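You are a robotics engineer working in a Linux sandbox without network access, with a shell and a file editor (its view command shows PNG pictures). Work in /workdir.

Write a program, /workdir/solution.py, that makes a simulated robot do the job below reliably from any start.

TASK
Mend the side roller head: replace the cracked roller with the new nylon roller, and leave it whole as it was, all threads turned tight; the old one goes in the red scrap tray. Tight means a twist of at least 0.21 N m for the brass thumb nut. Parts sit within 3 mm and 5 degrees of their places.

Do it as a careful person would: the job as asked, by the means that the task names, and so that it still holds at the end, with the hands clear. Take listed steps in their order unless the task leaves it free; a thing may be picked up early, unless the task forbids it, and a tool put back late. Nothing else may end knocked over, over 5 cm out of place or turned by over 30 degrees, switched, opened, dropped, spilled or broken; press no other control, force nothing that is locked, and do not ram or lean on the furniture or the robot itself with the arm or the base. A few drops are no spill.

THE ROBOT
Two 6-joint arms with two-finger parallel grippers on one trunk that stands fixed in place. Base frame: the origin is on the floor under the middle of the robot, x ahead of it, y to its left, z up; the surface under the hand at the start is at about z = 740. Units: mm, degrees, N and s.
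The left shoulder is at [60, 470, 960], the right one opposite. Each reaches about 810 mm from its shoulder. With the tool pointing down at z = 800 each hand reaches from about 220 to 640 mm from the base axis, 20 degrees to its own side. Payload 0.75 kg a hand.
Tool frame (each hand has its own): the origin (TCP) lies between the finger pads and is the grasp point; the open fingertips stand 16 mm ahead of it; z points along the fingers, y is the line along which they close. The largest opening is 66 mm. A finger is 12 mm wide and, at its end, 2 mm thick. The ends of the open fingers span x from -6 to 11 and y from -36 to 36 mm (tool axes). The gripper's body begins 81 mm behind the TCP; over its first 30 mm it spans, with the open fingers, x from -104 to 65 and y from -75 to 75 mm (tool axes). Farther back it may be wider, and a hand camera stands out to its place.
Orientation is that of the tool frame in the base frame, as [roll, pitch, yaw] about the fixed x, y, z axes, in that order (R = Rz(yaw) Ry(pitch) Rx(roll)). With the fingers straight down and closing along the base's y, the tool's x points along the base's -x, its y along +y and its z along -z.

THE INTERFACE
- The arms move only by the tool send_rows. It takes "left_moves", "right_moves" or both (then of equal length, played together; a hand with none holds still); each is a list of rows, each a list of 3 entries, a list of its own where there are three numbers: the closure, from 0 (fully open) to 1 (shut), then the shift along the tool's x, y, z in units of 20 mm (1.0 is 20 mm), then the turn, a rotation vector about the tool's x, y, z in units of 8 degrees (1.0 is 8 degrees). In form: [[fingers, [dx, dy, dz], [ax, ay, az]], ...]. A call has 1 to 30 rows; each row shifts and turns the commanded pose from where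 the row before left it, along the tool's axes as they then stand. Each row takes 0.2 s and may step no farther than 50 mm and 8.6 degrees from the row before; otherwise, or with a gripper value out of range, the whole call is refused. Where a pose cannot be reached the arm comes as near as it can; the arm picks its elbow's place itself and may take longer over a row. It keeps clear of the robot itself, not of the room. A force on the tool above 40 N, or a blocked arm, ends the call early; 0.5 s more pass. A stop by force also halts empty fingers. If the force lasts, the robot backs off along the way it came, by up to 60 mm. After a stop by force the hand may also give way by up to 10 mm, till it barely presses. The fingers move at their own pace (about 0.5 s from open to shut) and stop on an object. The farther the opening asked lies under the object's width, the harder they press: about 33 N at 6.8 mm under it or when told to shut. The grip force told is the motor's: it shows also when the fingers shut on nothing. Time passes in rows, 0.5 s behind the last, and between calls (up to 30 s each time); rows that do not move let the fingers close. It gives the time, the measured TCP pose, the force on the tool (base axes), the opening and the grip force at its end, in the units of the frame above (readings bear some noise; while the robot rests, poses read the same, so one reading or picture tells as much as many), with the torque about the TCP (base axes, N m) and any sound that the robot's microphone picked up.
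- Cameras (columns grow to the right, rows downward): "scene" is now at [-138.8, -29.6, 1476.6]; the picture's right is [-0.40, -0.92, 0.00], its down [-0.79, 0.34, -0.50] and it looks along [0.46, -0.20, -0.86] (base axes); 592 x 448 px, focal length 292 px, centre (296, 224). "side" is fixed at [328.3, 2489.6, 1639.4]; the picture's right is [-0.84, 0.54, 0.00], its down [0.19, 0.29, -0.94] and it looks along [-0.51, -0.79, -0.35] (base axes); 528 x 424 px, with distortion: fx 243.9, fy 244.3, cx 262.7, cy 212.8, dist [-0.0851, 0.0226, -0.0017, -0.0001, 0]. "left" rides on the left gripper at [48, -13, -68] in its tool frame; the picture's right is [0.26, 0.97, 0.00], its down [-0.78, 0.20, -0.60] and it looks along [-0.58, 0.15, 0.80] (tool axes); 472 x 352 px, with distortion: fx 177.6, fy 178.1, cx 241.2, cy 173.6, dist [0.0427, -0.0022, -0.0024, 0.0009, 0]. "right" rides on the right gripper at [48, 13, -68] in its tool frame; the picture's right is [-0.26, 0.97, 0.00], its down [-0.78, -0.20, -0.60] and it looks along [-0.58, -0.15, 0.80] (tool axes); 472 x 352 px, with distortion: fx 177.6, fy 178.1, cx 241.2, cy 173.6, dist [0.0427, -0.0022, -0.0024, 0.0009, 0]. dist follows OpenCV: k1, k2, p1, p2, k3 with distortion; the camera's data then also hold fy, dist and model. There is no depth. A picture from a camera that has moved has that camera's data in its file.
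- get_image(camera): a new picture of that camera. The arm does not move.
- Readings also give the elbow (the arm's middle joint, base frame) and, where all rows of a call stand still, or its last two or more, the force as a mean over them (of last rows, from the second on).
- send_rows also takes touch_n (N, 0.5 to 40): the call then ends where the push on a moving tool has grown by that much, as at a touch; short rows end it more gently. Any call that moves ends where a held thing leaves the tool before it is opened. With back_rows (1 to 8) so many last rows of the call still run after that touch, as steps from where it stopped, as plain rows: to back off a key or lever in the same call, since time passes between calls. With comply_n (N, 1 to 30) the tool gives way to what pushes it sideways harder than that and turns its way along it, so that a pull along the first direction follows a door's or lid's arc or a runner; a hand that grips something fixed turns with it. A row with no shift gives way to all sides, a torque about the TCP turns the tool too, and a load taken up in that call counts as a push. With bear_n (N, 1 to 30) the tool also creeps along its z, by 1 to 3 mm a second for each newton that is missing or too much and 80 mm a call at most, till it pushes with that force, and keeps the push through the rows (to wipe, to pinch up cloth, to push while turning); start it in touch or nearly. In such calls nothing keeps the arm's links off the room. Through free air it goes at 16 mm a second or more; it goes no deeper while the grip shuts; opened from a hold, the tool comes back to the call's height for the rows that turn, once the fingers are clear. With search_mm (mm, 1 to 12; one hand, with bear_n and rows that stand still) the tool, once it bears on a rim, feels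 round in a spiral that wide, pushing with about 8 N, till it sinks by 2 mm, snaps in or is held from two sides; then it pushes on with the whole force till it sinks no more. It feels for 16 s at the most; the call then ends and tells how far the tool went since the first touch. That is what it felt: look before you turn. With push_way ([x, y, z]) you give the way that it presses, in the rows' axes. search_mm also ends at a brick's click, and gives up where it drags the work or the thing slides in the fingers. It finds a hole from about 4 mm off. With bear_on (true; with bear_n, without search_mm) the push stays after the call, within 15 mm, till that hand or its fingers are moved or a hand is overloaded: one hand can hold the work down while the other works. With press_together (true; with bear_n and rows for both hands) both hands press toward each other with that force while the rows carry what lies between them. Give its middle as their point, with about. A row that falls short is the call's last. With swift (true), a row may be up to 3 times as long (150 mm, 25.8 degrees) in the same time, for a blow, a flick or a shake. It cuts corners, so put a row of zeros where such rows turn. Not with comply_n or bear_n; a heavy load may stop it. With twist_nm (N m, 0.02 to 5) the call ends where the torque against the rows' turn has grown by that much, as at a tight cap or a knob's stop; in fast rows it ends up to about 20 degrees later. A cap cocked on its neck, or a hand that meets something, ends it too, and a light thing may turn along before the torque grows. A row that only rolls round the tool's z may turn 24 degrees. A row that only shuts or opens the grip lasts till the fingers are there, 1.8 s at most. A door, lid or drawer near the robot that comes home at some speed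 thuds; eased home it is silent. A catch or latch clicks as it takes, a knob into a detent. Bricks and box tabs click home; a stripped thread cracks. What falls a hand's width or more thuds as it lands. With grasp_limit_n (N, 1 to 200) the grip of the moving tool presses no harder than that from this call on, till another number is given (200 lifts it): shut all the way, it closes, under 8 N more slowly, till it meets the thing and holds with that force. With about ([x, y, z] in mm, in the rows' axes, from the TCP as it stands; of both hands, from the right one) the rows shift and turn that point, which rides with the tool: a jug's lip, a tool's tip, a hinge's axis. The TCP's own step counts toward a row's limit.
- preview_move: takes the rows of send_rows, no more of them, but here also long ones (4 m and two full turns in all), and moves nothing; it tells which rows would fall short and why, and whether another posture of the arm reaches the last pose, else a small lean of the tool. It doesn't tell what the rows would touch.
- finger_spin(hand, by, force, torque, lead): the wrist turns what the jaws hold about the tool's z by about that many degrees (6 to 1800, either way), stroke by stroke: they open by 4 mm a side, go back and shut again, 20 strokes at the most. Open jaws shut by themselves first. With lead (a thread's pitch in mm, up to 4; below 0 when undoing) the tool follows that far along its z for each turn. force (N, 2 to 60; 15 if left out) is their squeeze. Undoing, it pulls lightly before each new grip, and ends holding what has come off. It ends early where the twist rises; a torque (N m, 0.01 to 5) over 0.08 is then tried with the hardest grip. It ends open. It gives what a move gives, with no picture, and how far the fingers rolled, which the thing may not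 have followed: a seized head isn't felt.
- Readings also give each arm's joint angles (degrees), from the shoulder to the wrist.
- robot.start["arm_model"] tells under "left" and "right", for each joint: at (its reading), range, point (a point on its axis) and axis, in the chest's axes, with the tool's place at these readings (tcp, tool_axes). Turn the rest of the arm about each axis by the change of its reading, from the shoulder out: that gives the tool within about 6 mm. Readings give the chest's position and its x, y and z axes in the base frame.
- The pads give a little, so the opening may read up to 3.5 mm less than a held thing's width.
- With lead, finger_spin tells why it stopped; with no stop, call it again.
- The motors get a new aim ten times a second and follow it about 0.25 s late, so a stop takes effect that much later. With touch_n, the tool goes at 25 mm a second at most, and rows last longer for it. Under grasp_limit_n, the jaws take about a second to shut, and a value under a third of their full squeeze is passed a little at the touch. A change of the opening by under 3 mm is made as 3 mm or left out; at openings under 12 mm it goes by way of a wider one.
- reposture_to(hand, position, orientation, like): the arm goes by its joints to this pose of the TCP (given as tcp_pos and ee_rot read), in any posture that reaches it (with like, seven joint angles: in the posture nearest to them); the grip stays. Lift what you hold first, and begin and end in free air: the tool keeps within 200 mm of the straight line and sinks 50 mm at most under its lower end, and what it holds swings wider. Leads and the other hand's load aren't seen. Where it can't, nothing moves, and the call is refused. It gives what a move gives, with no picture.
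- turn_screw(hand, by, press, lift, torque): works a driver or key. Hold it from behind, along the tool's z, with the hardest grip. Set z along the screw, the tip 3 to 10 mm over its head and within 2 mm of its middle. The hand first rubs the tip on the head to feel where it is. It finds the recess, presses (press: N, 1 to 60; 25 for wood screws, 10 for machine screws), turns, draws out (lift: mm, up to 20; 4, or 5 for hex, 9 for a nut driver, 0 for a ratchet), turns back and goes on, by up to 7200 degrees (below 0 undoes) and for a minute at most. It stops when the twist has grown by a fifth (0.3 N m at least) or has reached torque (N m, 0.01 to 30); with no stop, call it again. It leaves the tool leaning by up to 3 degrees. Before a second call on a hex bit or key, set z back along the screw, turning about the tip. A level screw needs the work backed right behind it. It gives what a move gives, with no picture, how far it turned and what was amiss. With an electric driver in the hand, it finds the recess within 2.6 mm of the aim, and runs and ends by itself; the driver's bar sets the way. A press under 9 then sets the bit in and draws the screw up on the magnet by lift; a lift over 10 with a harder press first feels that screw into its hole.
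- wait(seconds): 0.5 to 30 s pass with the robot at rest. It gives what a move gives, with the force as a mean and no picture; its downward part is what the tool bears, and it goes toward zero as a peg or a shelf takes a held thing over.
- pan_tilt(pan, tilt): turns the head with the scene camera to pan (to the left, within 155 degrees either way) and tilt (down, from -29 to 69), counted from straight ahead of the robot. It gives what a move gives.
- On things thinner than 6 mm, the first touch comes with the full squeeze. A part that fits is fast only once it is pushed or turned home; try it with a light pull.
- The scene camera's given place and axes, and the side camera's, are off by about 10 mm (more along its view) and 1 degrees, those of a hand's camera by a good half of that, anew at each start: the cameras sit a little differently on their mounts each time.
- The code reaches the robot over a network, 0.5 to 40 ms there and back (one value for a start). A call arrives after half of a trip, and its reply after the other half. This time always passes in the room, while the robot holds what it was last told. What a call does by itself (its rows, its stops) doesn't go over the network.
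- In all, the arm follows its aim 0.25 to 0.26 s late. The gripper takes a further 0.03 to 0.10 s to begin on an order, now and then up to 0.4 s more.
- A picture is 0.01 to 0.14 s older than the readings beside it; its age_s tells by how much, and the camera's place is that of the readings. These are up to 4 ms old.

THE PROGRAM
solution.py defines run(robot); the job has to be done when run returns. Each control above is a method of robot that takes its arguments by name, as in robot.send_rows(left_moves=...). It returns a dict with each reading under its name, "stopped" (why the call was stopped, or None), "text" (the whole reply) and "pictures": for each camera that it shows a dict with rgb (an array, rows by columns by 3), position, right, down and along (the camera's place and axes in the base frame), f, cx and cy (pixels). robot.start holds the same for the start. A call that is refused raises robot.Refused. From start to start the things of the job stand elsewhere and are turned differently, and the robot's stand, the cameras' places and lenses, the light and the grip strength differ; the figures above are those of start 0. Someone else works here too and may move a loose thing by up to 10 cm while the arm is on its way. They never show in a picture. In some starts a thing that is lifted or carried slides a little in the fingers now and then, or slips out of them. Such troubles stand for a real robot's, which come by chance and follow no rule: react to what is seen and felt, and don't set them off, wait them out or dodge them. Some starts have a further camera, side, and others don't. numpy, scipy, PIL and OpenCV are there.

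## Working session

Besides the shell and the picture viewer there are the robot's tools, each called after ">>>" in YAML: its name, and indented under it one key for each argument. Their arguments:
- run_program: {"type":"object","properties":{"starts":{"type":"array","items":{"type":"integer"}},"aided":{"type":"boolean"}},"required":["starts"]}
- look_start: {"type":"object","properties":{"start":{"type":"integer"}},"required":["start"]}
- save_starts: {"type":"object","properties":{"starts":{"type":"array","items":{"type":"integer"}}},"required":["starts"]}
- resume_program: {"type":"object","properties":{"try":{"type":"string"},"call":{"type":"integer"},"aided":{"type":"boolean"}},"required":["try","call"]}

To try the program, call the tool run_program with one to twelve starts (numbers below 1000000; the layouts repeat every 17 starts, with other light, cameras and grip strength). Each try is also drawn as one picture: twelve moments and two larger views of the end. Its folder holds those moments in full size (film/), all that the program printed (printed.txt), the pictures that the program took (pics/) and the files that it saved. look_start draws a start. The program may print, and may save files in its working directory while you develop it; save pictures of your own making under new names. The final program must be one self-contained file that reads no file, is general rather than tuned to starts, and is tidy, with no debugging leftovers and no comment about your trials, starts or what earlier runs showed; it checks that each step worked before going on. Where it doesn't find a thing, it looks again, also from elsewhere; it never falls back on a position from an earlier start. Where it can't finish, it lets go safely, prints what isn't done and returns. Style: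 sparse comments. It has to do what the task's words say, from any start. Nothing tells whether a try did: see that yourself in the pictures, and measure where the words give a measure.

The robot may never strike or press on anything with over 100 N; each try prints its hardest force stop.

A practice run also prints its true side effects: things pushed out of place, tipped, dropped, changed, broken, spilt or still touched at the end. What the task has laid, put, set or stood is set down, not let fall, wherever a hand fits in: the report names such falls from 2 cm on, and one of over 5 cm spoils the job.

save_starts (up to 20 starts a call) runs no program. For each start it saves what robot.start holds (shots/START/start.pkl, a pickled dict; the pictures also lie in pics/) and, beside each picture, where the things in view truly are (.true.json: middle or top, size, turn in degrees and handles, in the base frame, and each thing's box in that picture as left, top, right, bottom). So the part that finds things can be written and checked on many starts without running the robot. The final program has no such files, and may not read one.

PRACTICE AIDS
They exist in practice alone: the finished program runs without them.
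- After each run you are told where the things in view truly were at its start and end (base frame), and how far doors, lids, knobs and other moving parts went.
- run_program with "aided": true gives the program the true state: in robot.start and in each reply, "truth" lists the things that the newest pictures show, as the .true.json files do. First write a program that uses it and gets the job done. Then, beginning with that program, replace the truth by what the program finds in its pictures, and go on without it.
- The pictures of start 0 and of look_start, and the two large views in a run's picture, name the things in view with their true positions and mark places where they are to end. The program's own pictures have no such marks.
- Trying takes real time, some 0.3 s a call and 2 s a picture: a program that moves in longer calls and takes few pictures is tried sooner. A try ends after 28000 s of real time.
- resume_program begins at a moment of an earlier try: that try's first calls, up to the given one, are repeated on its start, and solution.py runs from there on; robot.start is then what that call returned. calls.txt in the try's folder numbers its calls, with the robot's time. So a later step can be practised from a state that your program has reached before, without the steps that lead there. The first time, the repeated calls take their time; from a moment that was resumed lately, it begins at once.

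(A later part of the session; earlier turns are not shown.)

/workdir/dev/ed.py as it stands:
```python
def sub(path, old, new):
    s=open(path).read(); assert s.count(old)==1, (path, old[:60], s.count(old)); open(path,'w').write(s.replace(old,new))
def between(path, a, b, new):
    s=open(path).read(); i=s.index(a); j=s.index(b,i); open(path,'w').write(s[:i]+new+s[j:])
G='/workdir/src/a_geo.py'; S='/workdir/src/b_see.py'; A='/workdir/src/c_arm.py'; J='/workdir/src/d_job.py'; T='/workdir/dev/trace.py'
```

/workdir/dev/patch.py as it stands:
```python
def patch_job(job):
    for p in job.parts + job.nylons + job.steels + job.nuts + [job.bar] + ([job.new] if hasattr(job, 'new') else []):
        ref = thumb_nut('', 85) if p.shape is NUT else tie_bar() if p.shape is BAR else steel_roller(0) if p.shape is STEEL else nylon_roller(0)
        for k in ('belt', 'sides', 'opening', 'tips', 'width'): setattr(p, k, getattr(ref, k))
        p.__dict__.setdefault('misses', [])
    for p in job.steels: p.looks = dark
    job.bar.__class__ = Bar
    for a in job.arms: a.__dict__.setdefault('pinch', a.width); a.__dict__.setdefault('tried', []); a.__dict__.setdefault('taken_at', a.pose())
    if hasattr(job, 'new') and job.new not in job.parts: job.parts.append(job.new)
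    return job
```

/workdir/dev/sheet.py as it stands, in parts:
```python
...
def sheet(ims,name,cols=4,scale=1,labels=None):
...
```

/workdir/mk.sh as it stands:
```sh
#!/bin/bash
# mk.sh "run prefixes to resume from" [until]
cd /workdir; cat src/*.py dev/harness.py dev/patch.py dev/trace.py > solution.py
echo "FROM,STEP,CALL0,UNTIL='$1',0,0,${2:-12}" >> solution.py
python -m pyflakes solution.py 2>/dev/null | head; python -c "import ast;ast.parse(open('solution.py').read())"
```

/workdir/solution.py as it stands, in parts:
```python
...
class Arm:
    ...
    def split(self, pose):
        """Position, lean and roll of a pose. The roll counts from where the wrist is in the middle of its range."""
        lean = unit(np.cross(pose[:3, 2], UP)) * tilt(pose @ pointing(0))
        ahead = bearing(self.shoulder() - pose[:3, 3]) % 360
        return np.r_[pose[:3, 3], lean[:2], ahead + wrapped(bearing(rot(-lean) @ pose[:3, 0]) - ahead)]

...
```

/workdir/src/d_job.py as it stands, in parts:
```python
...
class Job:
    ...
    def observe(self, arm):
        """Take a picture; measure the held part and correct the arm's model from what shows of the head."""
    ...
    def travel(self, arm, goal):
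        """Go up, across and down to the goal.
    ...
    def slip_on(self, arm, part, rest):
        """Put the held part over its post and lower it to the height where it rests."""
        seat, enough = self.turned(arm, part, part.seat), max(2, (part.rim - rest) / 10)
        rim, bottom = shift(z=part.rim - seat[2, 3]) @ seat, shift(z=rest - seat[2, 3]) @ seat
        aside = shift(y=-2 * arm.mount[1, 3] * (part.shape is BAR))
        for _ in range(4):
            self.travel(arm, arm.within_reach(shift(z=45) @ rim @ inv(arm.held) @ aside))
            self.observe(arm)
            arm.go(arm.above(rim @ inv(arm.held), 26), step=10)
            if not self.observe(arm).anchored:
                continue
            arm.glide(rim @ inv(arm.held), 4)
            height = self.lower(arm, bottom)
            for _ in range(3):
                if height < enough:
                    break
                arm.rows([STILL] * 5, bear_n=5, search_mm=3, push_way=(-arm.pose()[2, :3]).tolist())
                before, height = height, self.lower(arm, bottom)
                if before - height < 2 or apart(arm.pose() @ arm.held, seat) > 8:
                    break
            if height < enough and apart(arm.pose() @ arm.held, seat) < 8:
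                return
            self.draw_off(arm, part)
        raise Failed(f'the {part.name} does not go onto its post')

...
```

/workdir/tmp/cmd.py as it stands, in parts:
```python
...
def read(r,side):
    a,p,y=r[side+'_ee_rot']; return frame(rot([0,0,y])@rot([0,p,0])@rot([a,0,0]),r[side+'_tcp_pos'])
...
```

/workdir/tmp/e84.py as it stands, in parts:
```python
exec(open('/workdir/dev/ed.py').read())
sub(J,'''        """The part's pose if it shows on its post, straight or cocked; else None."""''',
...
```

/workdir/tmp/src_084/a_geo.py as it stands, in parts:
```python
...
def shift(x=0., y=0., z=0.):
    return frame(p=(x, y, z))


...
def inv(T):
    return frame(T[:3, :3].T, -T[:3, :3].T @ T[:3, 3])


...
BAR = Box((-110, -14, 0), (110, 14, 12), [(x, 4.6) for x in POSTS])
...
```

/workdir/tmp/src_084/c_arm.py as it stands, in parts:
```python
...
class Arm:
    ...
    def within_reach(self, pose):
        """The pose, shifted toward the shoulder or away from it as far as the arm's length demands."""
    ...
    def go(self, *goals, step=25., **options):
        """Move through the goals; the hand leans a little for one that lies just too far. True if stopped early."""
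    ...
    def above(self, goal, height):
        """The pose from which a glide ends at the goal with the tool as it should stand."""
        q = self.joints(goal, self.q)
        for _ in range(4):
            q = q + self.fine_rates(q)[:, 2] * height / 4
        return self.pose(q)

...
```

```bash
cd /workdir; cp tmp/solution_084.py solution.py; cut -c1-250 runs/087_start177/out.txt | tail -22; python - <<'E'
import glob,cv2,numpy as np
fs=sorted(glob.glob('runs/087_start177/v*.jpg'))[-7:-1]
ims=[cv2.resize(cv2.imread(f),(520,388),interpolation=cv2.INTER_AREA) for f in fs]
cv2.imwrite('tmp/sheet.png',np.vstack([np.hstack(ims[:3]),np.hstack(ims[3:])]))
E
```

```text
[10 t=570 r=388] pick_up R tie bar (73.71 10 0) -> True tcp[-114.2 -302.8   45.4] w27.7 load[-114.5 -301.9   26. ] tilt[-0.2  0.5] yaw-89.88 F[0.4, -0.3, -3.4] tw0.02
[11 t=575 r=393] ASIDE -65 tcp[-63.4  -3.7 179.7] w27.7 load[-63.5  -3.  160.4] tilt[-1.1 -0.3] yaw-90.19 F[-4.6, -4.3, -2.9] tw-0.01
[12 t=575 r=394] observe R -> view part q0.97 n138 x[-0.1  0.  -0.2 -0.1 -0.1 -0. ] | head q0.75 n262 x[-0.   0.1 -0.2  0.1 -0.1  0. ]
[12 t=575 r=394]    sigma [0.24 0.17 0.34 0.12 0.13 0.12]
[13 t=576 r=395] ASIDE -50 tcp[-48.5  -1.8 184.8] w27.7 load[-48.6  -0.5 165.3] tilt[0.  0.1] yaw-90.26 F[-4.4, -4.9, -2.6] tw-0.02
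[14 t=576 r=395] observe R -> view part q0.94 n137 x[ 0.1 -0.   0.1 -0.   0.  -0. ] | head q0.75 n171 x[-0.2 -0.2 -0.3 -0.  -0.  -0. ]
[14 t=576 r=395]    sigma [0.27 0.29 0.43 0.14 0.12 0.12]
[15 t=577 r=396] ASIDE -35 tcp[-35.    0.1 183.6] w27.7 load[-35.1   1.3 164.2] tilt[-0. -0.] yaw-89.86 F[-6.0, -5.1, -3.4] tw-0.01
[16 t=577 r=397] observe R -> view part q0.96 n137 x[ 0.1 -0.   0.1  0.   0.   0. ] | head q0.87 n103 x[ 0.   0.2  0.1  0.1 -0.  -0. ]
[16 t=577 r=397]    sigma [0.27 0.39 0.44 0.16 0.12 0.12]
[17 t=579 r=398] ASIDE -20 tcp[-18.7  -2.5 182.9] w27.7 load[-18.8  -1.5 163.5] tilt[-0.1  0. ] yaw-90.00 F[-6.7, -5.9, -3.1] tw-0.01
[18 t=579 r=398] observe R -> view(free) part q0.94 n137 x[ 0. -0.  0. -0. -0. -0.]
[18 t=579 r=398]    sigma [11.38 11.4  12.05  1.37  1.49  1.42]
[19 t=580 r=399] ASIDE 0 tcp[ -6.6  -5.9 183.8] w27.7 load[ -6.8  -4.8 164.4] tilt[-0.  0.] yaw-89.95 F[-5.7, -5.2, -2.9] tw-0.04
[20 t=580 r=399] observe R -> view(free) part q0.88 n137 x[-0.1  0.  -0.1  0.   0.   0. ] | head q0.67 n36 x[-0.  0.  0.  0.  0.  0.] | head q0.63 n35 x[ 0.2  0.7  0.5  0.  -0.1  0.2]
[20 t=580 r=399]    sigma [ 1.71  9.69 11.03  1.29  0.9   0.53]
[21 t=581 r=400] ASIDE 30 tcp[  5.9 -23.1 181.9] w27.7 load[  5.7 -21.9 162.5] tilt[0.1 0.4] yaw-90.38 F[5.0, 3.3, -0.8] tw0.01
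[22 t=581 r=401] observe R -> view part q0.96 n137 x[-0.2 -0.1 -0.2 -0.3  0.1 -0. ] | head q0.84 n68 x[-0.4 -0.   0.  -0.   0.1  0. ]
[22 t=581 r=401]    sigma [0.23 0.76 0.68 0.2  0.15 0.15]
[23 t=583 r=402] ASIDE -50 tcp[-52.1   1.4 178.2] w27.7 load[-52.5   2.6 158.6] tilt[-0.2  0.6] yaw-89.57 F[6.3, 6.0, -1.8] tw0.01
[24 t=583 r=402] observe R -> view part q0.96 n137 x[ 0.1  0.   0.1  0.2 -0.1 -0. ] | head q0.78 n197 x[-0.2 -0.3 -0.4  0.  -0.  -0. ]
[24 t=583 r=402]    sigma [0.28 0.28 0.43 0.15 0.13 0.13]
```

View /workdir/tmp/sheet.png

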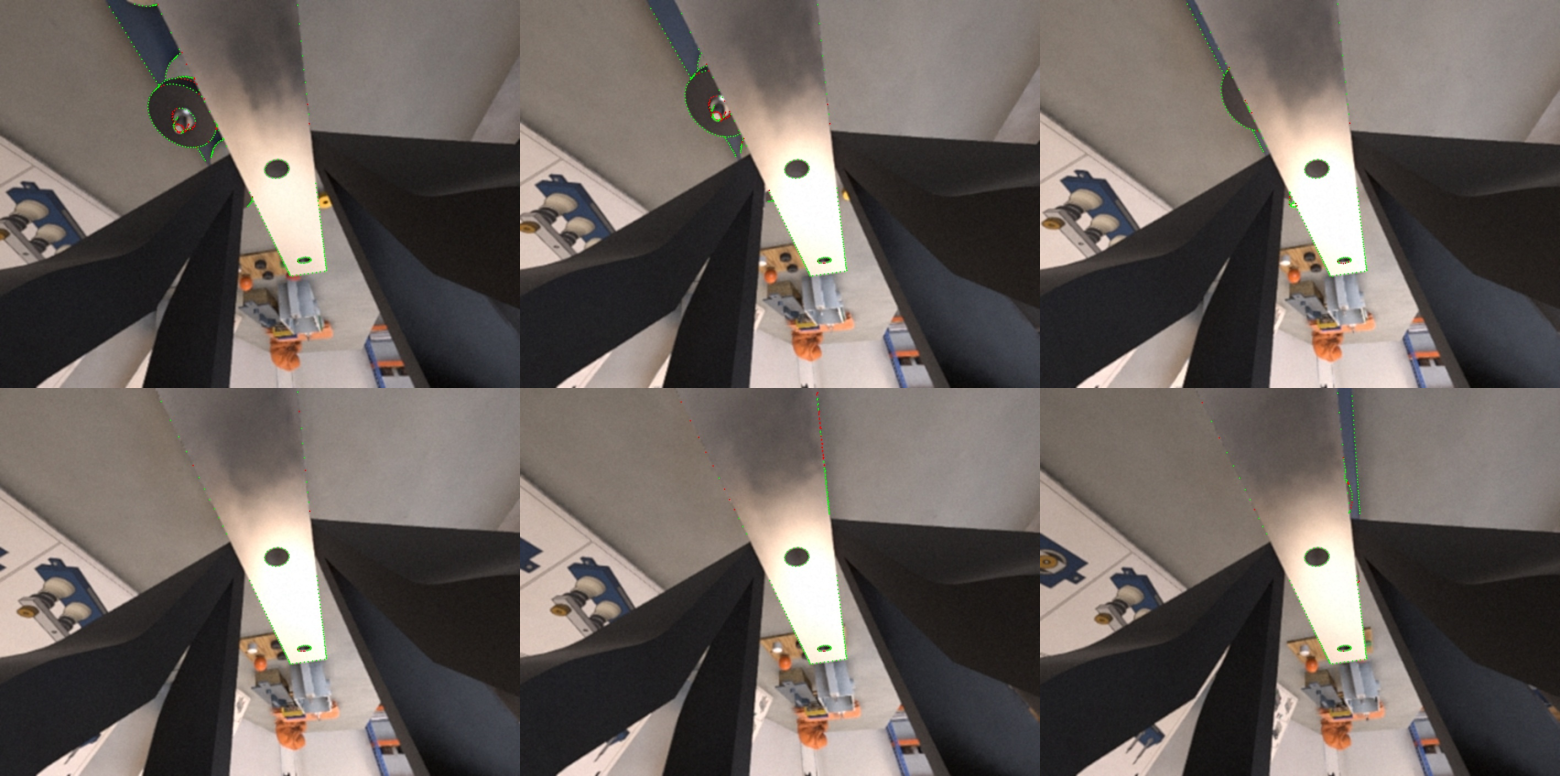

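```bash
cd /workdir; python - <<'E'
exec(open('/workdir/dev/ed.py').read())
sub(J,'''        """Put the held part over its post and lower it to the height where it rests."""
''','''        """Put the held part over its post and lower it to the height where it rests.

        From right above, the bar hides most of the head, so with the bar the hand first looks from one side."""
''')
sub(J,'''        aside = shift(y=-2 * arm.mount[1, 3] * (part.shape is BAR))
        for _ in range(4):
            self.travel(arm, arm.within_reach(shift(z=45) @ rim @ inv(arm.held) @ aside))
            self.observe(arm)
            arm.go(arm.above(rim @ inv(arm.held), 26), step=10)
            if not self.observe(arm).anchored:
                continue
''','''        for aside in np.array([-58, -68, 30, -45]) * (part.shape is BAR):
            self.travel(arm, arm.within_reach(shift(x=aside, z=45) @ rim @ inv(arm.held)))
            seen = self.observe(arm).anchored
            arm.go(arm.above(rim @ inv(arm.held), 26), step=10)
            if not (self.observe(arm).anchored or seen):
                continue
''')
E
./mk.sh "086 058" 10; for s in 54 55 58 59 60 61 62 63 64 65 66 67; do echo $s $(grep -o "checkpoint 9 call [0-9]*" runs/058_start$s/out.txt); done
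```

```text
54 checkpoint 9 call 222
55 checkpoint 9 call 232
58 checkpoint 9 call 263
59 checkpoint 9 call 286
60 checkpoint 9 call 250
61 checkpoint 9 call 286
62 checkpoint 9 call 227
63 checkpoint 9 call 286
64 checkpoint 9 call 250
65 checkpoint 9 call 275
66 checkpoint 9 call 246
67 checkpoint 9 call 298
```

>>> resume_program:
  try: "086_start177"
  call: 262
  aided: true

```text
start 177: the program ran to its end; ended at 591 s after 25 calls; force stops 0; side effects: none; picture: runs/088_start177/film.png
truly, at the start (base frame, mm): nylon roller middle [500.0, 15.0, 784.0], turned -90.0 degrees; steel roller middle [500.0, 15.0, 818.0], turned -90.0 degrees; nylon roller middle [378.0, 53.0, 760.0], turned 25.0 degrees; steel roller middle [500.0, -70.0, 818.0], turned -90.0 degrees; nylon roller middle [500.0, -155.0, 784.0], turned -90.0 degrees; steel roller middle [500.0, -155.0, 818.0], turned -90.0 degrees; tie bar middle [500.0, -70.0, 839.0], turned -90.0 degrees; brass thumb nut middle [500.0, -155.0, 853.0], turned -90.0 degrees; cracked roller middle [500.0, -70.0, 784.0], turned -90.0 degrees; former scrap top [515.0, -345.0, 744.0], turned -90.0 degrees; red scrap tray middle [515.0, -345.0, 755.0], turned -90.0 degrees; leaf basket middle [485.0, 875.0, 776.0], turned 90.0 degrees; filter lid middle [640.0, 640.0, 803.0], turned -90.0 degrees; drain plug middle [493.0, 408.0, 765.0], turned -90.0 degrees; coarse screen middle [615.0, 858.0, 784.0], turned -90.0 degrees; black thumb nut middle [560.0, 408.0, 756.0], turned 90.0 degrees
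truly, at the end (base frame, mm): nylon roller middle [500.0, 15.0, 784.0], turned -90.0 degrees; steel roller middle [500.0, 15.0, 818.0], turned -90.0 degrees; nylon roller middle [500.0, -70.0, 784.0], turned 8.0 degrees; steel roller middle [500.0, -70.0, 818.0], turned -93.0 degrees; nylon roller middle [500.0, -155.0, 784.0], turned -90.0 degrees; steel roller middle [500.0, -155.0, 818.0], turned -90.0 degrees; tie bar middle [500.0, -71.0, 839.0], turned -90.0 degrees; brass thumb nut middle [391.0, 148.0, 748.0], turned 37.0 degrees; cracked roller middle [518.0, -343.0, 764.0], turned -119.0 degrees; former scrap top [515.0, -345.0, 744.0], turned -90.0 degrees; red scrap tray middle [515.0, -345.0, 755.0], turned -90.0 degrees; hose spigot middle [483.0, 336.0, 765.0], turned -90.0 degrees; drain plug middle [493.0, 408.0, 765.0], turned -90.0 degrees; black thumb nut middle [560.0, 336.0, 756.0], turned 90.0 degrees; roller leaflet middle [847.0, 18.0, 873.0], turned -88.0 degrees; vent cap middle [623.0, 336.0, 757.0], turned 90.0 degrees
```

```bash
cd /workdir; tail -12 runs/088_start177/out.txt | cut -c1-220; ./mk.sh "" 12
```

```text
[10 t=570 r=10]  observe R -> view part q0.91 n138 x[ 0.1 -0.1 -0.3  0.1 -0.  -0. ] | head q0.71 n667 x[-0.   0.3 -0.3 -0.1  0.1  0. ]
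[10 t=570 r=10] pick_up R tie bar (73.79 10 0) -> True tcp[-112.9 -302.2   46.5] w27.7 load[-113.2 -300.7   27.8] tilt[0.1 0.3] yaw-89.79 F[0.6, -0.1, -4.7] tw0.02
[12 t=575 r=15]  observe R -> view part q0.99 n138 x[-0.2  0.1 -0.3 -0.2 -0.   0. ] | head q0.77 n219 x[-0.3  0.  -0.3  0.  -0.  -0. ]
[14 t=577 r=17]  observe R -> view(free) part q0.95 n138 x[ 0.  -0.1  0.  -0.1  0.  -0. ] | head q0.88 n51 x[-0.1  1.9  3.5  0.6  0.2 -0.2] | head q0.80 n49 x[-0.7 -0.1  0.1 -0.   0.1 -0. ]
[20 t=583 r=21]  glide [  0.1  -1.7 137.9] 4 -> True tcp[  0.9  -0.8 141.5] w27.7 load[  0.6   0.9 122.6] tilt[-0.1  0.5] yaw-89.86 F[2.1, 0.7, -0.3] tw-0.04
[21 t=585 r=24]       NOTE {'stopped in row 10 (right hand)': "the force on the tool changed by as much as was asked; the commanded pose now lies on the row's line, as far along as the tool got"} 
[21 t=585 r=24]  lower R [ 0.  0. 93.] -> -0.09 tcp[ -0.4  -1.7 111.8] w27.7 load[-0.6  0.  92.9] tilt[0.1 0.4] yaw-90.17 F[-1.7, -1.4, -1.1] tw-0.00
[21 t=585 r=24] slip_on R tie bar 93.00 -> None tcp[ -0.4  -1.7 111.8] w27.7 load[-0.6  0.  92.9] tilt[0.1 0.4] yaw-90.17 F[-1.7, -1.4, -1.1] tw-0.00
[22 t=587 r=25] let_go R [ 0.  0. 93.] True -> None tcp[ -1.   -2.5 113.6] w47.7 F[-4.6, -3.3, -0.1] tw-0.01
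[25 t=591 r=27] observe R -> view head q0.74 n718 x[-0.2 -0.   0.1  0.  -0.1  0.1]
[25 t=591 r=27] pose_on_post R view tie bar -> [ 0.1 -0.7 92.9] tilt0.4 part q0.96 n257 x[ 0.7  0.1 -0.1  0.4 -0.   0.1] | part q0.96 n257 x[ 0.7  0.  -6.   0.4 -0.   0.1] | part q0.36 n250 x[-0.2  0.1 -0.4 -0.1 -0.2  0.
[25 t=591 r=27] ===== checkpoint 10 call 287
```

>>> run_program:
  starts: [186,187,188,189,190,191,192,193,194,195,196,197]

```text
start 186: the program ran to its end; ended at 960 s after 474 calls; force stops 0; side effects: none; picture: runs/089_start186/film.png
truly, at the start (base frame, mm): nylon roller middle [500.0, 15.0, 784.0], turned -90.0 degrees; steel roller middle [500.0, 15.0, 818.0], turned -90.0 degrees; nylon roller middle [541.0, 160.0, 760.0], turned 70.0 degrees; steel roller middle [500.0, -70.0, 818.0], turned -90.0 degrees; nylon roller middle [500.0, -155.0, 784.0], turned -90.0 degrees; steel roller middle [500.0, -155.0, 818.0], turned -90.0 degrees; tie bar middle [500.0, -70.0, 839.0], turned -90.0 degrees; brass thumb nut middle [500.0, 15.0, 853.0], turned -90.0 degrees; brass thumb nut middle [500.0, -155.0, 853.0], turned -90.0 degrees; cracked roller middle [500.0, -70.0, 784.0], turned -90.0 degrees; former scrap top [515.0, -345.0, 744.0], turned -90.0 degrees; red scrap tray middle [515.0, -345.0, 755.0], turned -90.0 degrees
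truly, at the end (base frame, mm): nylon roller middle [500.0, 15.0, 784.0], turned -90.0 degrees; steel roller middle [500.0, 15.0, 818.0], turned -90.0 degrees; nylon roller middle [500.0, -70.0, 784.0], turned 28.0 degrees; steel roller middle [500.0, -70.0, 818.0], turned -92.0 degrees; nylon roller middle [500.0, -155.0, 784.0], turned -90.0 degrees; steel roller middle [500.0, -155.0, 818.0], turned -90.0 degrees; tie bar middle [500.0, -69.0, 839.0], turned -90.0 degrees; brass thumb nut middle [500.0, 15.0, 853.0], turned 20.0 degrees; brass thumb nut middle [500.0, -155.0, 853.0], turned -148.0 degrees; cracked roller middle [516.0, -344.0, 764.0], turned -118.0 degrees; former scrap top [515.0, -345.0, 744.0], turned -90.0 degrees; red scrap tray middle [515.0, -345.0, 755.0], turned -90.0 degrees

start 187: the program ran to its end; ended at 708 s after 400 calls; force stops 0; side effects: none; picture: runs/089_start187/film.png
truly, at the start (base frame, mm): nylon roller middle [450.0, 65.0, 784.0], turned -90.0 degrees; steel roller middle [450.0, 65.0, 818.0], turned -90.0 degrees; nylon roller middle [344.0, 52.0, 760.0], turned 110.0 degrees; steel roller middle [450.0, -20.0, 818.0], turned -90.0 degrees; nylon roller middle [450.0, -105.0, 784.0], turned -90.0 degrees; steel roller middle [450.0, -105.0, 818.0], turned -90.0 degrees; tie bar middle [450.0, -20.0, 839.0], turned -90.0 degrees; brass thumb nut middle [450.0, 65.0, 853.0], turned -90.0 degrees; brass thumb nut middle [450.0, -105.0, 853.0], turned -90.0 degrees; cracked roller middle [450.0, -20.0, 784.0], turned -90.0 degrees; former scrap top [465.0, -295.0, 744.0], turned -90.0 degrees; hose spigot middle [433.0, 386.0, 765.0], turned -90.0 degrees; red scrap tray middle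 [465.0, -295.0, 755.0], turned -90.0 degrees; drain plug middle [443.0, 458.0, 765.0], turned -90.0 degrees
truly, at the end (base frame, mm): nylon roller middle [450.0, 65.0, 784.0], turned -90.0 degrees; steel roller middle [450.0, 65.0, 818.0], turned -90.0 degrees; nylon roller middle [450.0, -20.0, 784.0], turned 97.0 degrees; steel roller middle [450.0, -20.0, 818.0], turned -88.0 degrees; nylon roller middle [450.0, -105.0, 784.0], turned -90.0 degrees; steel roller middle [450.0, -105.0, 818.0], turned -90.0 degrees; tie bar middle [450.0, -21.0, 839.0], turned -90.0 degrees; brass thumb nut middle [450.0, 65.0, 853.0], turned 130.0 degrees; cracked roller middle [467.0, -294.0, 764.0], turned -114.0 degrees; former scrap top [465.0, -295.0, 744.0], turned -90.0 degrees; red scrap tray middle [465.0, -295.0, 755.0], turned -90.0 degrees; float ball middle [573.0, 458.0, 769.0], turned 90.0 degrees

start 188: the program ran to its end; ended at 753 s after 412 calls; force stops 0; side effects: none; picture: runs/089_start188/film.png
truly, at the start (base frame, mm): nylon roller middle [450.0, 15.0, 784.0], turned -90.0 degrees; steel roller middle [450.0, 15.0, 818.0], turned -90.0 degrees; nylon roller middle [576.0, 161.0, 760.0], turned 5.0 degrees; steel roller middle [450.0, -70.0, 818.0], turned -90.0 degrees; nylon roller middle [450.0, -155.0, 784.0], turned -90.0 degrees; steel roller middle [450.0, -155.0, 818.0], turned -90.0 degrees; tie bar middle [450.0, -70.0, 839.0], turned -90.0 degrees; brass thumb nut middle [450.0, 15.0, 853.0], turned -90.0 degrees; brass thumb nut middle [450.0, -155.0, 853.0], turned -90.0 degrees; cracked roller middle [450.0, -70.0, 784.0], turned -90.0 degrees; former scrap top [465.0, -345.0, 744.0], turned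 -90.0 degrees; red scrap tray middle [465.0, -345.0, 755.0], turned -90.0 degrees; hose spigot middle [433.0, 336.0, 765.0], turned -90.0 degrees
truly, at the end (base frame, mm): nylon roller middle [450.0, 15.0, 784.0], turned -90.0 degrees; steel roller middle [450.0, 15.0, 818.0], turned -90.0 degrees; nylon roller middle [450.0, -70.0, 784.0], turned -58.0 degrees; steel roller middle [450.0, -70.0, 818.0], turned -60.0 degrees; nylon roller middle [450.0, -155.0, 784.0], turned -90.0 degrees; steel roller middle [450.0, -155.0, 818.0], turned -90.0 degrees; tie bar middle [451.0, -69.0, 839.0], turned -90.0 degrees; brass thumb nut middle [450.0, 15.0, 853.0], turned -177.0 degrees; brass thumb nut middle [450.0, -155.0, 853.0], turned -156.0 degrees; cracked roller middle [466.0, -344.0, 764.0], turned -118.0 degrees; former scrap top [465.0, -345.0, 744.0], turned -90.0 degrees; red scrap tray middle [465.0, -345.0, 755.0], turned -90.0 degrees; vent cap middle [573.0, 336.0, 757.0], turned 90.0 degrees

start 189: the program ran to its end; ended at 909 s after 448 calls; force stops 0; side effects: none; picture: runs/089_start189/film.png
truly, at the start (base frame, mm): nylon roller middle [500.0, -35.0, 784.0], turned -90.0 degrees; steel roller middle [500.0, -35.0, 818.0], turned -90.0 degrees; nylon roller middle [403.0, 45.0, 760.0], turned -115.0 degrees; steel roller middle [500.0, -120.0, 818.0], turned -90.0 degrees; nylon roller middle [500.0, -205.0, 784.0], turned -90.0 degrees; tie bar middle [500.0, -120.0, 839.0], turned -90.0 degrees; brass thumb nut middle [500.0, -35.0, 853.0], turned -90.0 degrees; cracked roller middle [500.0, -120.0, 784.0], turned -90.0 degrees; former scrap top [515.0, -395.0, 744.0], turned -90.0 degrees; red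 scrap tray middle [515.0, -395.0, 755.0], turned -90.0 degrees; leaf basket middle [485.0, 825.0, 776.0], turned 90.0 degrees; filter lid middle [640.0, 590.0, 803.0], turned -90.0 degrees; coarse screen middle [615.0, 808.0, 784.0], turned -90.0 degrees; drain plug middle [493.0, 358.0, 765.0], turned -90.0 degrees; weir plate middle [615.0, 850.0, 784.0], turned -90.0 degrees; fine screen middle [615.0, 892.0, 784.0], turned -90.0 degrees
truly, at the end (base frame, mm): nylon roller middle [500.0, -35.0, 784.0], turned -90.0 degrees; steel roller middle [500.0, -35.0, 818.0], turned -90.0 degrees; nylon roller middle [500.0, -120.0, 784.0], turned -132.0 degrees; steel roller middle [500.0, -120.0, 818.0], turned -96.0 degrees; nylon roller middle [500.0, -205.0, 784.0], turned -90.0 degrees; steel roller middle [500.0, -205.0, 818.0], turned -90.0 degrees; tie bar middle [501.0, -119.0, 839.0], turned -90.0 degrees; brass thumb nut middle [500.0, -35.0, 853.0], turned 146.0 degrees; brass thumb nut middle [500.0, -205.0, 853.0], turned 131.0 degrees; cracked roller middle [513.0, -393.0, 764.0], turned -123.0 degrees; former scrap top [515.0, -395.0, 744.0], turned -90.0 degrees; drain plug middle [493.0, 358.0, 765.0], turned -90.0 degrees; hose spigot middle [483.0, 286.0, 765.0], turned -90.0 degrees; red scrap tray middle [515.0, -395.0, 755.0], turned -90.0 degrees

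start 190: the program ran to its end; ended at 740 s after 394 calls; force stops 0; side effects: none; picture: runs/089_start190/film.png
truly, at the start (base frame, mm): nylon roller middle [450.0, 15.0, 784.0], turned -90.0 degrees; steel roller middle [450.0, 15.0, 818.0], turned -90.0 degrees; nylon roller middle [286.0, 33.0, 760.0], turned 145.0 degrees; steel roller middle [450.0, -70.0, 818.0], turned -90.0 degrees; nylon roller middle [450.0, -155.0, 784.0], turned -90.0 degrees; steel roller middle [450.0, -155.0, 818.0], turned -90.0 degrees; tie bar middle [450.0, -70.0, 839.0], turned -90.0 degrees; brass thumb nut middle [450.0, 15.0, 853.0], turned -90.0 degrees; brass thumb nut middle [450.0, -155.0, 853.0], turned -90.0 degrees; cracked roller middle [450.0, -70.0, 784.0], turned -90.0 degrees; former scrap top [465.0, -345.0, 744.0], turned -90.0 degrees; red scrap tray middle [465.0, -345.0, 755.0], turned -90.0 degrees
truly, at the end (base frame, mm): nylon roller middle [450.0, 15.0, 784.0], turned -90.0 degrees; steel roller middle [450.0, 15.0, 818.0], turned -90.0 degrees; nylon roller middle [450.0, -70.0, 784.0], turned 129.0 degrees; steel roller middle [450.0, -70.0, 818.0], turned -118.0 degrees; nylon roller middle [450.0, -155.0, 784.0], turned -90.0 degrees; steel roller middle [450.0, -155.0, 818.0], turned -90.0 degrees; tie bar middle [451.0, -70.0, 839.0], turned -90.0 degrees; brass thumb nut middle [450.0, 15.0, 853.0], turned 170.0 degrees; brass thumb nut middle [450.0, -155.0, 853.0], turned -175.0 degrees; cracked roller middle [469.0, -345.0, 764.0], turned -118.0 degrees; former scrap top [465.0, -345.0, 744.0], turned -90.0 degrees; hose spigot middle [433.0, 336.0, 765.0], turned -90.0 degrees; drain plug middle [443.0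, 408.0, 765.0], turned -90.0 degrees; red scrap tray middle [465.0, -345.0, 755.0], turned -90.0 degrees; black thumb nut middle [510.0, 336.0, 756.0], turned 90.0 degrees; black thumb nut middle [510.0, 408.0, 756.0], turned 90.0 degrees

start 191: the program ran to its end; ended at 702 s after 394 calls; force stops 0; side effects: none; picture: runs/089_start191/film.png
truly, at the start (base frame, mm): nylon roller middle [450.0, 65.0, 784.0], turned -90.0 degrees; steel roller middle [450.0, 65.0, 818.0], turned -90.0 degrees; nylon roller middle [471.0, 290.0, 760.0], turned 99.0 degrees; steel roller middle [450.0, -20.0, 818.0], turned -90.0 degrees; nylon roller middle [450.0, -105.0, 784.0], turned -90.0 degrees; steel roller middle [450.0, -105.0, 818.0], turned -90.0 degrees; tie bar middle [450.0, -20.0, 839.0], turned -90.0 degrees; brass thumb nut middle [450.0, 65.0, 853.0], turned -90.0 degrees; brass thumb nut middle [450.0, -105.0, 853.0], turned -90.0 degrees; cracked roller middle [450.0, -20.0, 784.0], turned -90.0 degrees; former scrap top [465.0, -295.0, 744.0], turned -90.0 degrees; hose spigot middle [433.0, 386.0, 765.0], turned -90.0 degrees; red scrap tray middle [465.0, -295.0, 755.0], turned -90.0 degrees; black thumb nut middle [510.0, 386.0, 756.0], turned 90.0 degrees; drain plug middle [443.0, 458.0, 765.0], turned -90.0 degrees
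truly, at the end (base frame, mm): nylon roller middle [450.0, 65.0, 784.0], turned -90.0 degrees; steel roller middle [450.0, 65.0, 818.0], turned -90.0 degrees; nylon roller middle [450.0, -20.0, 784.0], turned 45.0 degrees; steel roller middle [450.0, -20.0, 818.0], turned -114.0 degrees; nylon roller middle [450.0, -105.0, 784.0], turned -90.0 degrees; steel roller middle [450.0, -105.0, 818.0], turned -90.0 degrees; tie bar middle [451.0, -19.0, 839.0], turned -90.0 degrees; brass thumb nut middle [450.0, 65.0, 853.0], turned 129.0 degrees; brass thumb nut middle [450.0, -105.0, 853.0], turned 124.0 degrees; cracked roller middle [466.0, -294.0, 764.0], turned -115.0 degrees; former scrap top [465.0, -295.0, 744.0], turned -90.0 degrees; hose spigot middle [433.0, 386.0, 765.0], turned -90.0 degrees; drain plug middle [443.0, 458.0, 765.0], turned -90.0 degrees; red scrap tray middle [465.0, -295.0, 755.0], turned -90.0 degrees; black thumb nut middle [510.0, 386.0, 756.0], turned 90.0 degrees; black thumb nut middle [510.0, 458.0, 756.0], turned 90.0 degrees

start 192: the program ran to its end; ended at 691 s after 381 calls; force stops 0; side effects: none; picture: runs/089_start192/film.png
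truly, at the start (base frame, mm): nylon roller middle [450.0, -85.0, 784.0], turned -90.0 degrees; steel roller middle [450.0, -85.0, 818.0], turned -90.0 degrees; nylon roller middle [338.0, 68.0, 760.0], turned -166.0 degrees; steel roller middle [450.0, -170.0, 818.0], turned -90.0 degrees; nylon roller middle [450.0, -255.0, 784.0], turned -90.0 degrees; steel roller middle [450.0, -255.0, 818.0], turned -90.0 degrees; tie bar middle [450.0, -170.0, 839.0], turned -90.0 degrees; brass thumb nut middle [450.0, -255.0, 853.0], turned -90.0 degrees; cracked roller middle [450.0, -170.0, 784.0], turned -90.0 degrees; former scrap top [465.0, -445.0, 744.0], turned -90.0 degrees; red scrap tray middle [465.0, -445.0, 755.0], turned -90.0 degrees; hose spigot middle [433.0, 236.0, 765.0], turned -90.0 degrees; drain plug middle [443.0, 308.0, 765.0], turned -90.0 degrees; vent cap middle [573.0, 236.0, 757.0], turned 90.0 degrees
truly, at the end (base frame, mm): nylon roller middle [450.0, -85.0, 784.0], turned -90.0 degrees; steel roller middle [450.0, -85.0, 818.0], turned -90.0 degrees; nylon roller middle [450.0, -170.0, 784.0], turned 170.0 degrees; steel roller middle [450.0, -170.0, 818.0], turned 9.0 degrees; nylon roller middle [450.0, -255.0, 784.0], turned -90.0 degrees; steel roller middle [450.0, -255.0, 818.0], turned -90.0 degrees; tie bar middle [451.0, -169.0, 839.0], turned -90.0 degrees; brass thumb nut middle [450.0, -85.0, 853.0], turned -151.0 degrees; brass thumb nut middle [450.0, -255.0, 853.0], turned 141.0 degrees; cracked roller middle [467.0, -446.0, 764.0], turned -131.0 degrees; former scrap top [465.0, -445.0, 744.0], turned -90.0 degrees; red scrap tray middle [465.0, -445.0, 755.0], turned -90.0 degrees; filter lid middle [590.0, 540.0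, 803.0], turned -90.0 degrees

start 193: the program ran to its end; ended at 826 s after 411 calls; force stops 0; side effects: none; picture: runs/089_start193/film.png
truly, at the start (base frame, mm): nylon roller middle [450.0, 15.0, 784.0], turned -90.0 degrees; steel roller middle [450.0, 15.0, 818.0], turned -90.0 degrees; nylon roller middle [617.0, 103.0, 760.0], turned 130.0 degrees; nylon roller middle [450.0, -155.0, 784.0], turned -90.0 degrees; steel roller middle [450.0, -155.0, 818.0], turned -90.0 degrees; tie bar middle [450.0, -70.0, 839.0], turned -90.0 degrees; brass thumb nut middle [450.0, 15.0, 853.0], turned -90.0 degrees; brass thumb nut middle [450.0, -155.0, 853.0], turned -90.0 degrees; cracked roller middle [450.0, -70.0, 784.0], turned -90.0 degrees; former scrap top [465.0, -345.0, 744.0], turned -90.0 degrees; hose spigot middle [433.0, 336.0, 765.0], turned -90.0 degrees; red scrap tray middle [465.0, -345.0, 755.0], turned -90.0 degrees
truly, at the end (base frame, mm): nylon roller middle [450.0, 15.0, 784.0], turned -90.0 degrees; steel roller middle [450.0, 15.0, 818.0], turned -90.0 degrees; nylon roller middle [450.0, -70.0, 784.0], turned 62.0 degrees; steel roller middle [450.0, -69.0, 818.0], turned -60.0 degrees; nylon roller middle [450.0, -155.0, 784.0], turned -90.0 degrees; steel roller middle [450.0, -155.0, 818.0], turned -90.0 degrees; tie bar middle [451.0, -69.0, 839.0], turned -90.0 degrees; brass thumb nut middle [450.0, 15.0, 853.0], turned 167.0 degrees; cracked roller middle [466.0, -344.0, 764.0], turned -118.0 degrees; former scrap top [465.0, -345.0, 744.0], turned -90.0 degrees; hose spigot middle [433.0, 336.0, 765.0], turned -90.0 degrees; red scrap tray middle [465.0, -345.0, 755.0], turned -90.0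 degrees

start 194: the program ran to its end; ended at 985 s after 474 calls; force stops 0; side effects: none; picture: runs/089_start194/film.png
truly, at the start (base frame, mm): nylon roller middle [500.0, 15.0, 784.0], turned -90.0 degrees; steel roller middle [500.0, 15.0, 818.0], turned -90.0 degrees; nylon roller middle [378.0, 53.0, 760.0], turned 25.0 degrees; nylon roller middle [500.0, -155.0, 784.0], turned -90.0 degrees; steel roller middle [500.0, -155.0, 818.0], turned -90.0 degrees; tie bar middle [500.0, -70.0, 839.0], turned -90.0 degrees; brass thumb nut middle [500.0, 15.0, 853.0], turned -90.0 degrees; brass thumb nut middle [500.0, -155.0, 853.0], turned -90.0 degrees; cracked roller middle [500.0, -70.0, 784.0], turned -90.0 degrees; former scrap top [515.0, -345.0, 744.0], turned -90.0 degrees; hose spigot middle [483.0, 336.0, 765.0], turned -90.0 degrees; black thumb nut middle [560.0, 336.0, 756.0], turned 90.0 degrees; drain plug middle [493.0, 408.0, 765.0], turned -90.0 degrees
truly, at the end (base frame, mm): nylon roller middle [500.0, 15.0, 784.0], turned -90.0 degrees; steel roller middle [500.0, 15.0, 818.0], turned -90.0 degrees; nylon roller middle [500.0, -70.0, 784.0], turned 7.0 degrees; steel roller middle [500.0, -70.0, 818.0], turned -93.0 degrees; nylon roller middle [500.0, -155.0, 784.0], turned -90.0 degrees; steel roller middle [500.0, -155.0, 818.0], turned -90.0 degrees; tie bar middle [500.0, -70.0, 839.0], turned -90.0 degrees; brass thumb nut middle [500.0, 15.0, 853.0], turned -2.0 degrees; brass thumb nut middle [500.0, -155.0, 853.0], turned -149.0 degrees; cracked roller middle [513.0, -345.0, 764.0], turned -118.0 degrees; former scrap top [515.0, -345.0, 744.0], turned -90.0 degrees; hose spigot middle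 [483.0, 336.0, 765.0], turned -90.0 degrees; red scrap tray middle [515.0, -345.0, 755.0], turned -90.0 degrees

start 195: the program ran to its end; ended at 663 s after 376 calls; force stops 0; side effects: none; picture: runs/089_start195/film.png
truly, at the start (base frame, mm): nylon roller middle [450.0, 65.0, 784.0], turned -90.0 degrees; steel roller middle [450.0, 65.0, 818.0], turned -90.0 degrees; nylon roller middle [304.0, -39.0, 760.0], turned 97.0 degrees; steel roller middle [450.0, -20.0, 818.0], turned -90.0 degrees; nylon roller middle [450.0, -105.0, 784.0], turned -90.0 degrees; steel roller middle [450.0, -105.0, 818.0], turned -90.0 degrees; tie bar middle [450.0, -20.0, 839.0], turned -90.0 degrees; brass thumb nut middle [450.0, 65.0, 853.0], turned -90.0 degrees; brass thumb nut middle [450.0, -105.0, 853.0], turned -90.0 degrees; cracked roller middle [450.0, -20.0, 784.0], turned -90.0 degrees; former scrap top [465.0, -295.0, 744.0], turned -90.0 degrees; red scrap tray middle [465.0, -295.0, 755.0], turned -90.0 degrees; hose spigot middle [433.0, 386.0, 765.0], turned -90.0 degrees; black thumb nut middle [510.0, 386.0, 756.0], turned 90.0 degrees; drain plug middle [443.0, 458.0, 765.0], turned -90.0 degrees; vent cap middle [573.0, 386.0, 757.0], turned 90.0 degrees
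truly, at the end (base frame, mm): nylon roller middle [450.0, 65.0, 784.0], turned -90.0 degrees; steel roller middle [450.0, 65.0, 818.0], turned -90.0 degrees; nylon roller middle [450.0, -20.0, 784.0], turned 86.0 degrees; steel roller middle [450.0, -20.0, 818.0], turned -86.0 degrees; nylon roller middle [450.0, -105.0, 784.0], turned -90.0 degrees; steel roller middle [450.0, -105.0, 818.0], turned -90.0 degrees; tie bar middle [451.0, -20.0, 839.0], turned -90.0 degrees; brass thumb nut middle [450.0, 65.0, 853.0], turned 134.0 degrees; brass thumb nut middle [450.0, -105.0, 853.0], turned 148.0 degrees; cracked roller middle [467.0, -296.0, 764.0], turned -114.0 degrees; former scrap top [465.0, -295.0, 744.0], turned -90.0 degrees; hose spigot middle [433.0, 386.0, 765.0], turned -90.0 degrees; drain plug middle [443.0, 458.0, 765.0], turned -90.0 degrees; red scrap tray middle [465.0, -295.0, 755.0], turned -90.0 degrees; black thumb nut middle [510.0, 386.0, 756.0], turned 90.0 degrees; black thumb nut middle [510.0, 458.0, 756.0], turned 90.0 degrees

start 196: the program ran to its end; ended at 722 s after 407 calls; force stops 0; side effects: none; picture: runs/089_start196/film.png
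truly, at the start (base frame, mm): nylon roller middle [450.0, 65.0, 784.0], turned -90.0 degrees; steel roller middle [450.0, 65.0, 818.0], turned -90.0 degrees; nylon roller middle [483.0, 229.0, 760.0], turned -70.0 degrees; nylon roller middle [450.0, -105.0, 784.0], turned -90.0 degrees; steel roller middle [450.0, -105.0, 818.0], turned -90.0 degrees; tie bar middle [450.0, -20.0, 839.0], turned -90.0 degrees; brass thumb nut middle [450.0, 65.0, 853.0], turned -90.0 degrees; brass thumb nut middle [450.0, -105.0, 853.0], turned -90.0 degrees; cracked roller middle [450.0, -20.0, 784.0], turned -90.0 degrees; former scrap top [465.0, -295.0, 744.0], turned -90.0 degrees; red scrap tray middle [465.0, -295.0, 755.0], turned -90.0 degrees; hose spigot middle [433.0, 386.0, 765.0], turned -90.0 degrees; roller leaflet middle [663.0, 23.0, 873.0], turned -86.0 degrees; drain plug middle [443.0, 458.0, 765.0], turned -90.0 degrees; vent cap middle [573.0, 386.0, 757.0], turned 90.0 degrees
truly, at the end (base frame, mm): nylon roller middle [450.0, 65.0, 784.0], turned -90.0 degrees; steel roller middle [450.0, 65.0, 818.0], turned -90.0 degrees; nylon roller middle [450.0, -20.0, 784.0], turned -117.0 degrees; steel roller middle [450.0, -20.0, 818.0], turned -86.0 degrees; nylon roller middle [450.0, -105.0, 784.0], turned -90.0 degrees; steel roller middle [450.0, -105.0, 818.0], turned -90.0 degrees; tie bar middle [451.0, -19.0, 839.0], turned -90.0 degrees; brass thumb nut middle [450.0, 65.0, 853.0], turned 133.0 degrees; brass thumb nut middle [450.0, -105.0, 853.0], turned 137.0 degrees; cracked roller middle [466.0, -294.0, 764.0], turned -113.0 degrees; former scrap top [465.0, -295.0, 744.0], turned -90.0 degrees; hose spigot middle [433.0, 386.0, 765.0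], turned -90.0 degrees; drain plug middle [443.0, 458.0, 765.0], turned -90.0 degrees; red scrap tray middle [465.0, -295.0, 755.0], turned -90.0 degrees; black thumb nut middle [510.0, 386.0, 756.0], turned 90.0 degrees; black thumb nut middle [510.0, 458.0, 756.0], turned 90.0 degrees

start 197: the program ran to its end; ended at 740 s after 403 calls; force stops 0; side effects: none; picture: runs/089_start197/film.png
truly, at the start (base frame, mm): nylon roller middle [450.0, 15.0, 784.0], turned -90.0 degrees; steel roller middle [450.0, 15.0, 818.0], turned -90.0 degrees; nylon roller middle [303.0, 232.0, 760.0], turned 49.0 degrees; steel roller middle [450.0, -70.0, 818.0], turned -90.0 degrees; nylon roller middle [450.0, -155.0, 784.0], turned -90.0 degrees; steel roller middle [450.0, -155.0, 818.0], turned -90.0 degrees; tie bar middle [450.0, -70.0, 839.0], turned -90.0 degrees; brass thumb nut middle [450.0, 15.0, 853.0], turned -90.0 degrees; brass thumb nut middle [450.0, -155.0, 853.0], turned -90.0 degrees; cracked roller middle [450.0, -70.0, 784.0], turned -90.0 degrees; former scrap top [465.0, -345.0, 744.0], turned -90.0 degrees; hose spigot middle [433.0, 336.0, 765.0], turned -90.0 degrees; red scrap tray middle [465.0, -345.0, 755.0], turned -90.0 degrees; black thumb nut middle [510.0, 336.0, 756.0], turned 90.0 degrees; roller leaflet middle [706.0, -87.0, 873.0], turned -71.0 degrees; vent cap middle [573.0, 336.0, 757.0], turned 90.0 degrees
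truly, at the end (base frame, mm): nylon roller middle [450.0, 15.0, 784.0], turned -90.0 degrees; steel roller middle [450.0, 15.0, 818.0], turned -90.0 degrees; nylon roller middle [450.0, -70.0, 784.0], turned 15.0 degrees; steel roller middle [450.0, -70.0, 818.0], turned -63.0 degrees; nylon roller middle [450.0, -155.0, 784.0], turned -90.0 degrees; steel roller middle [450.0, -155.0, 818.0], turned -90.0 degrees; tie bar middle [450.0, -70.0, 839.0], turned -90.0 degrees; brass thumb nut middle [450.0, 15.0, 853.0], turned 141.0 degrees; brass thumb nut middle [450.0, -155.0, 853.0], turned 177.0 degrees; cracked roller middle [467.0, -344.0, 764.0], turned -119.0 degrees; former scrap top [465.0, -345.0, 744.0], turned -90.0 degrees; hose spigot middle [433.0, 336.0, 765.0], turned -90.0 degrees; drain plug middle [443.0, 408.0, 765.0], turned -90.0 degrees; red scrap tray middle [465.0, -345.0, 755.0], turned -90.0 degrees; black thumb nut middle [510.0, 336.0, 756.0], turned 90.0 degrees; black thumb nut middle [510.0, 408.0, 756.0], turned 90.0 degrees
```

```bash
cd /workdir; cat src/*.py > solution.py; rm -rf tmp/src_089; cp -r src tmp/src_089; cp solution.py tmp/solution_089.py; python - <<'E'
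import glob,re
for d in sorted(glob.glob('runs/089*/out.txt')):
    s=open(d).read()
    m=re.search(r'===== refit the tie bar(.*?)(===== refit and tighten the right|\Z)',s,re.S)
    L=m.group(1).splitlines()
    idx=[i for i,l in enumerate(L) if 'pick_up R tie bar' in l or 'pick_up L tie bar' in l]
    out=[]
    for l in L[idx[0]+1:]:
        if 'observe' in l:
            h=re.findall(r'head q([\d.]+) n(\d+) x\[([^\]]*)\]',l)
            out.append(('free ' if 'free' in l else '')+(f'n{h[-1][1]} q{h[-1][0]} x[{" ".join(h[-1][2].split()[:3])}]' if h else '-'))
        if 'NOTE' in l and ('search' in l or 'felt' in l or 'sank' in l): out.append('SEARCH')
        if 'lower ' in l: out.append('low'+re.search(r'-> (\S+)',l).group(1))
        if 'slip_on' in l: break
    print(d.split('/')[1],out[:9],'| fails',re.findall('FAILED TRY: (.*)',s),'| tight',re.findall(r'tighten -> (\S+)',s),'DONE' if 'ALL DONE' in s else 'NOT DONE')
E
python - <<'E'
import glob,cv2,numpy as np
ims=[]
for s in (187,193):
    for side in ('right','left'):
        f=sorted(glob.glob(f'/workdir/runs/089_start{s}/pics/*_{side}.png'),key=lambda f:int(f.split('/')[-1].split('_')[0]))[-1]
        im=cv2.imread(f); cv2.putText(im,f'{s} {side}',(4,16),0,.5,(0,255,255),2); ims.append(im)
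cv2.imwrite('/workdir/tmp/sheet.png',np.vstack([np.hstack(ims[:2]),np.hstack(ims[2:])]))
E
```

```text
089_start186 ['n238 q0.76 x[-0. -0.2 -0.3]', 'n104 q0.91 x[-0.4 0.5 0.2]', 'low-0.31'] | fails [] | tight ['0.40', '0.40'] DONE
089_start187 ['n152 q0.74 x[-0.1 -0.4 0.2]', 'n116 q0.95 x[-0.2 0.4 0.1]', 'low1.62'] | fails [] | tight ['0.44', '0.44'] DONE
089_start188 ['n291 q0.75 x[-0.2 0.2 -0.3]', 'n98 q0.92 x[-0.7 0.5 0.3]', 'low-0.56'] | fails [] | tight ['0.53', '0.38'] DONE
089_start189 ['n277 q0.81 x[0.3 0. 0.2]', 'n98 q0.93 x[-0.4 -0.3 0.1]', 'low-0.64'] | fails [] | tight ['0.45', '0.42'] DONE
089_start190 ['n245 q0.78 x[-0.3 0. -0.7]', 'n92 q0.92 x[-0.6 0.1 0.1]', 'low-0.32'] | fails [] | tight ['0.42', '0.48'] DONE
089_start191 ['n275 q0.81 x[-0.1 -0.6 -0.1]', 'n108 q0.94 x[-0.5 0.2 0.2]', 'low-0.25'] | fails [] | tight ['0.43', '0.40'] DONE
089_start192 ['n349 q0.76 x[0.2 -0.4 -0.1]', 'n82 q0.76 x[-0.2 0.1 0.]', 'low-0.23'] | fails [] | tight ['0.48', '0.51'] DONE
089_start193 ['n267 q0.76 x[-0.7 0.3 -0.3]', 'n100 q0.93 x[-0.6 0.5 0.2]', 'low0.05'] | fails [] | tight ['0.38', '0.38'] DONE
089_start194 ['n246 q0.78 x[-0.6 -0.3 -0.5]', 'n123 q0.91 x[-0.9 0.5 0.2]', 'low-0.03'] | fails [] | tight ['0.43', '0.39'] DONE
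089_start195 ['n254 q0.78 x[-0.3 -0.2 -0.1]', 'n83 q0.98 x[-0.5 0. 0.1]', 'low-0.09'] | fails [] | tight ['0.43', '0.49'] DONE
089_start196 ['n266 q0.76 x[-0.1 -0.1 -0.4]', 'free n39 q0.97 x[-0.5 -0.1 -1.4]', 'low27.65', 'SEARCH', 'low1.59'] | fails [] | tight ['0.47', '0.38'] DONE
089_start197 ['n230 q0.76 x[-0.1 0.2 0.4]', 'n92 q0.92 x[-0.5 0.3 0.1]', 'low-0.19'] | fails [] | tight ['0.43', '0.49'] DONE
```

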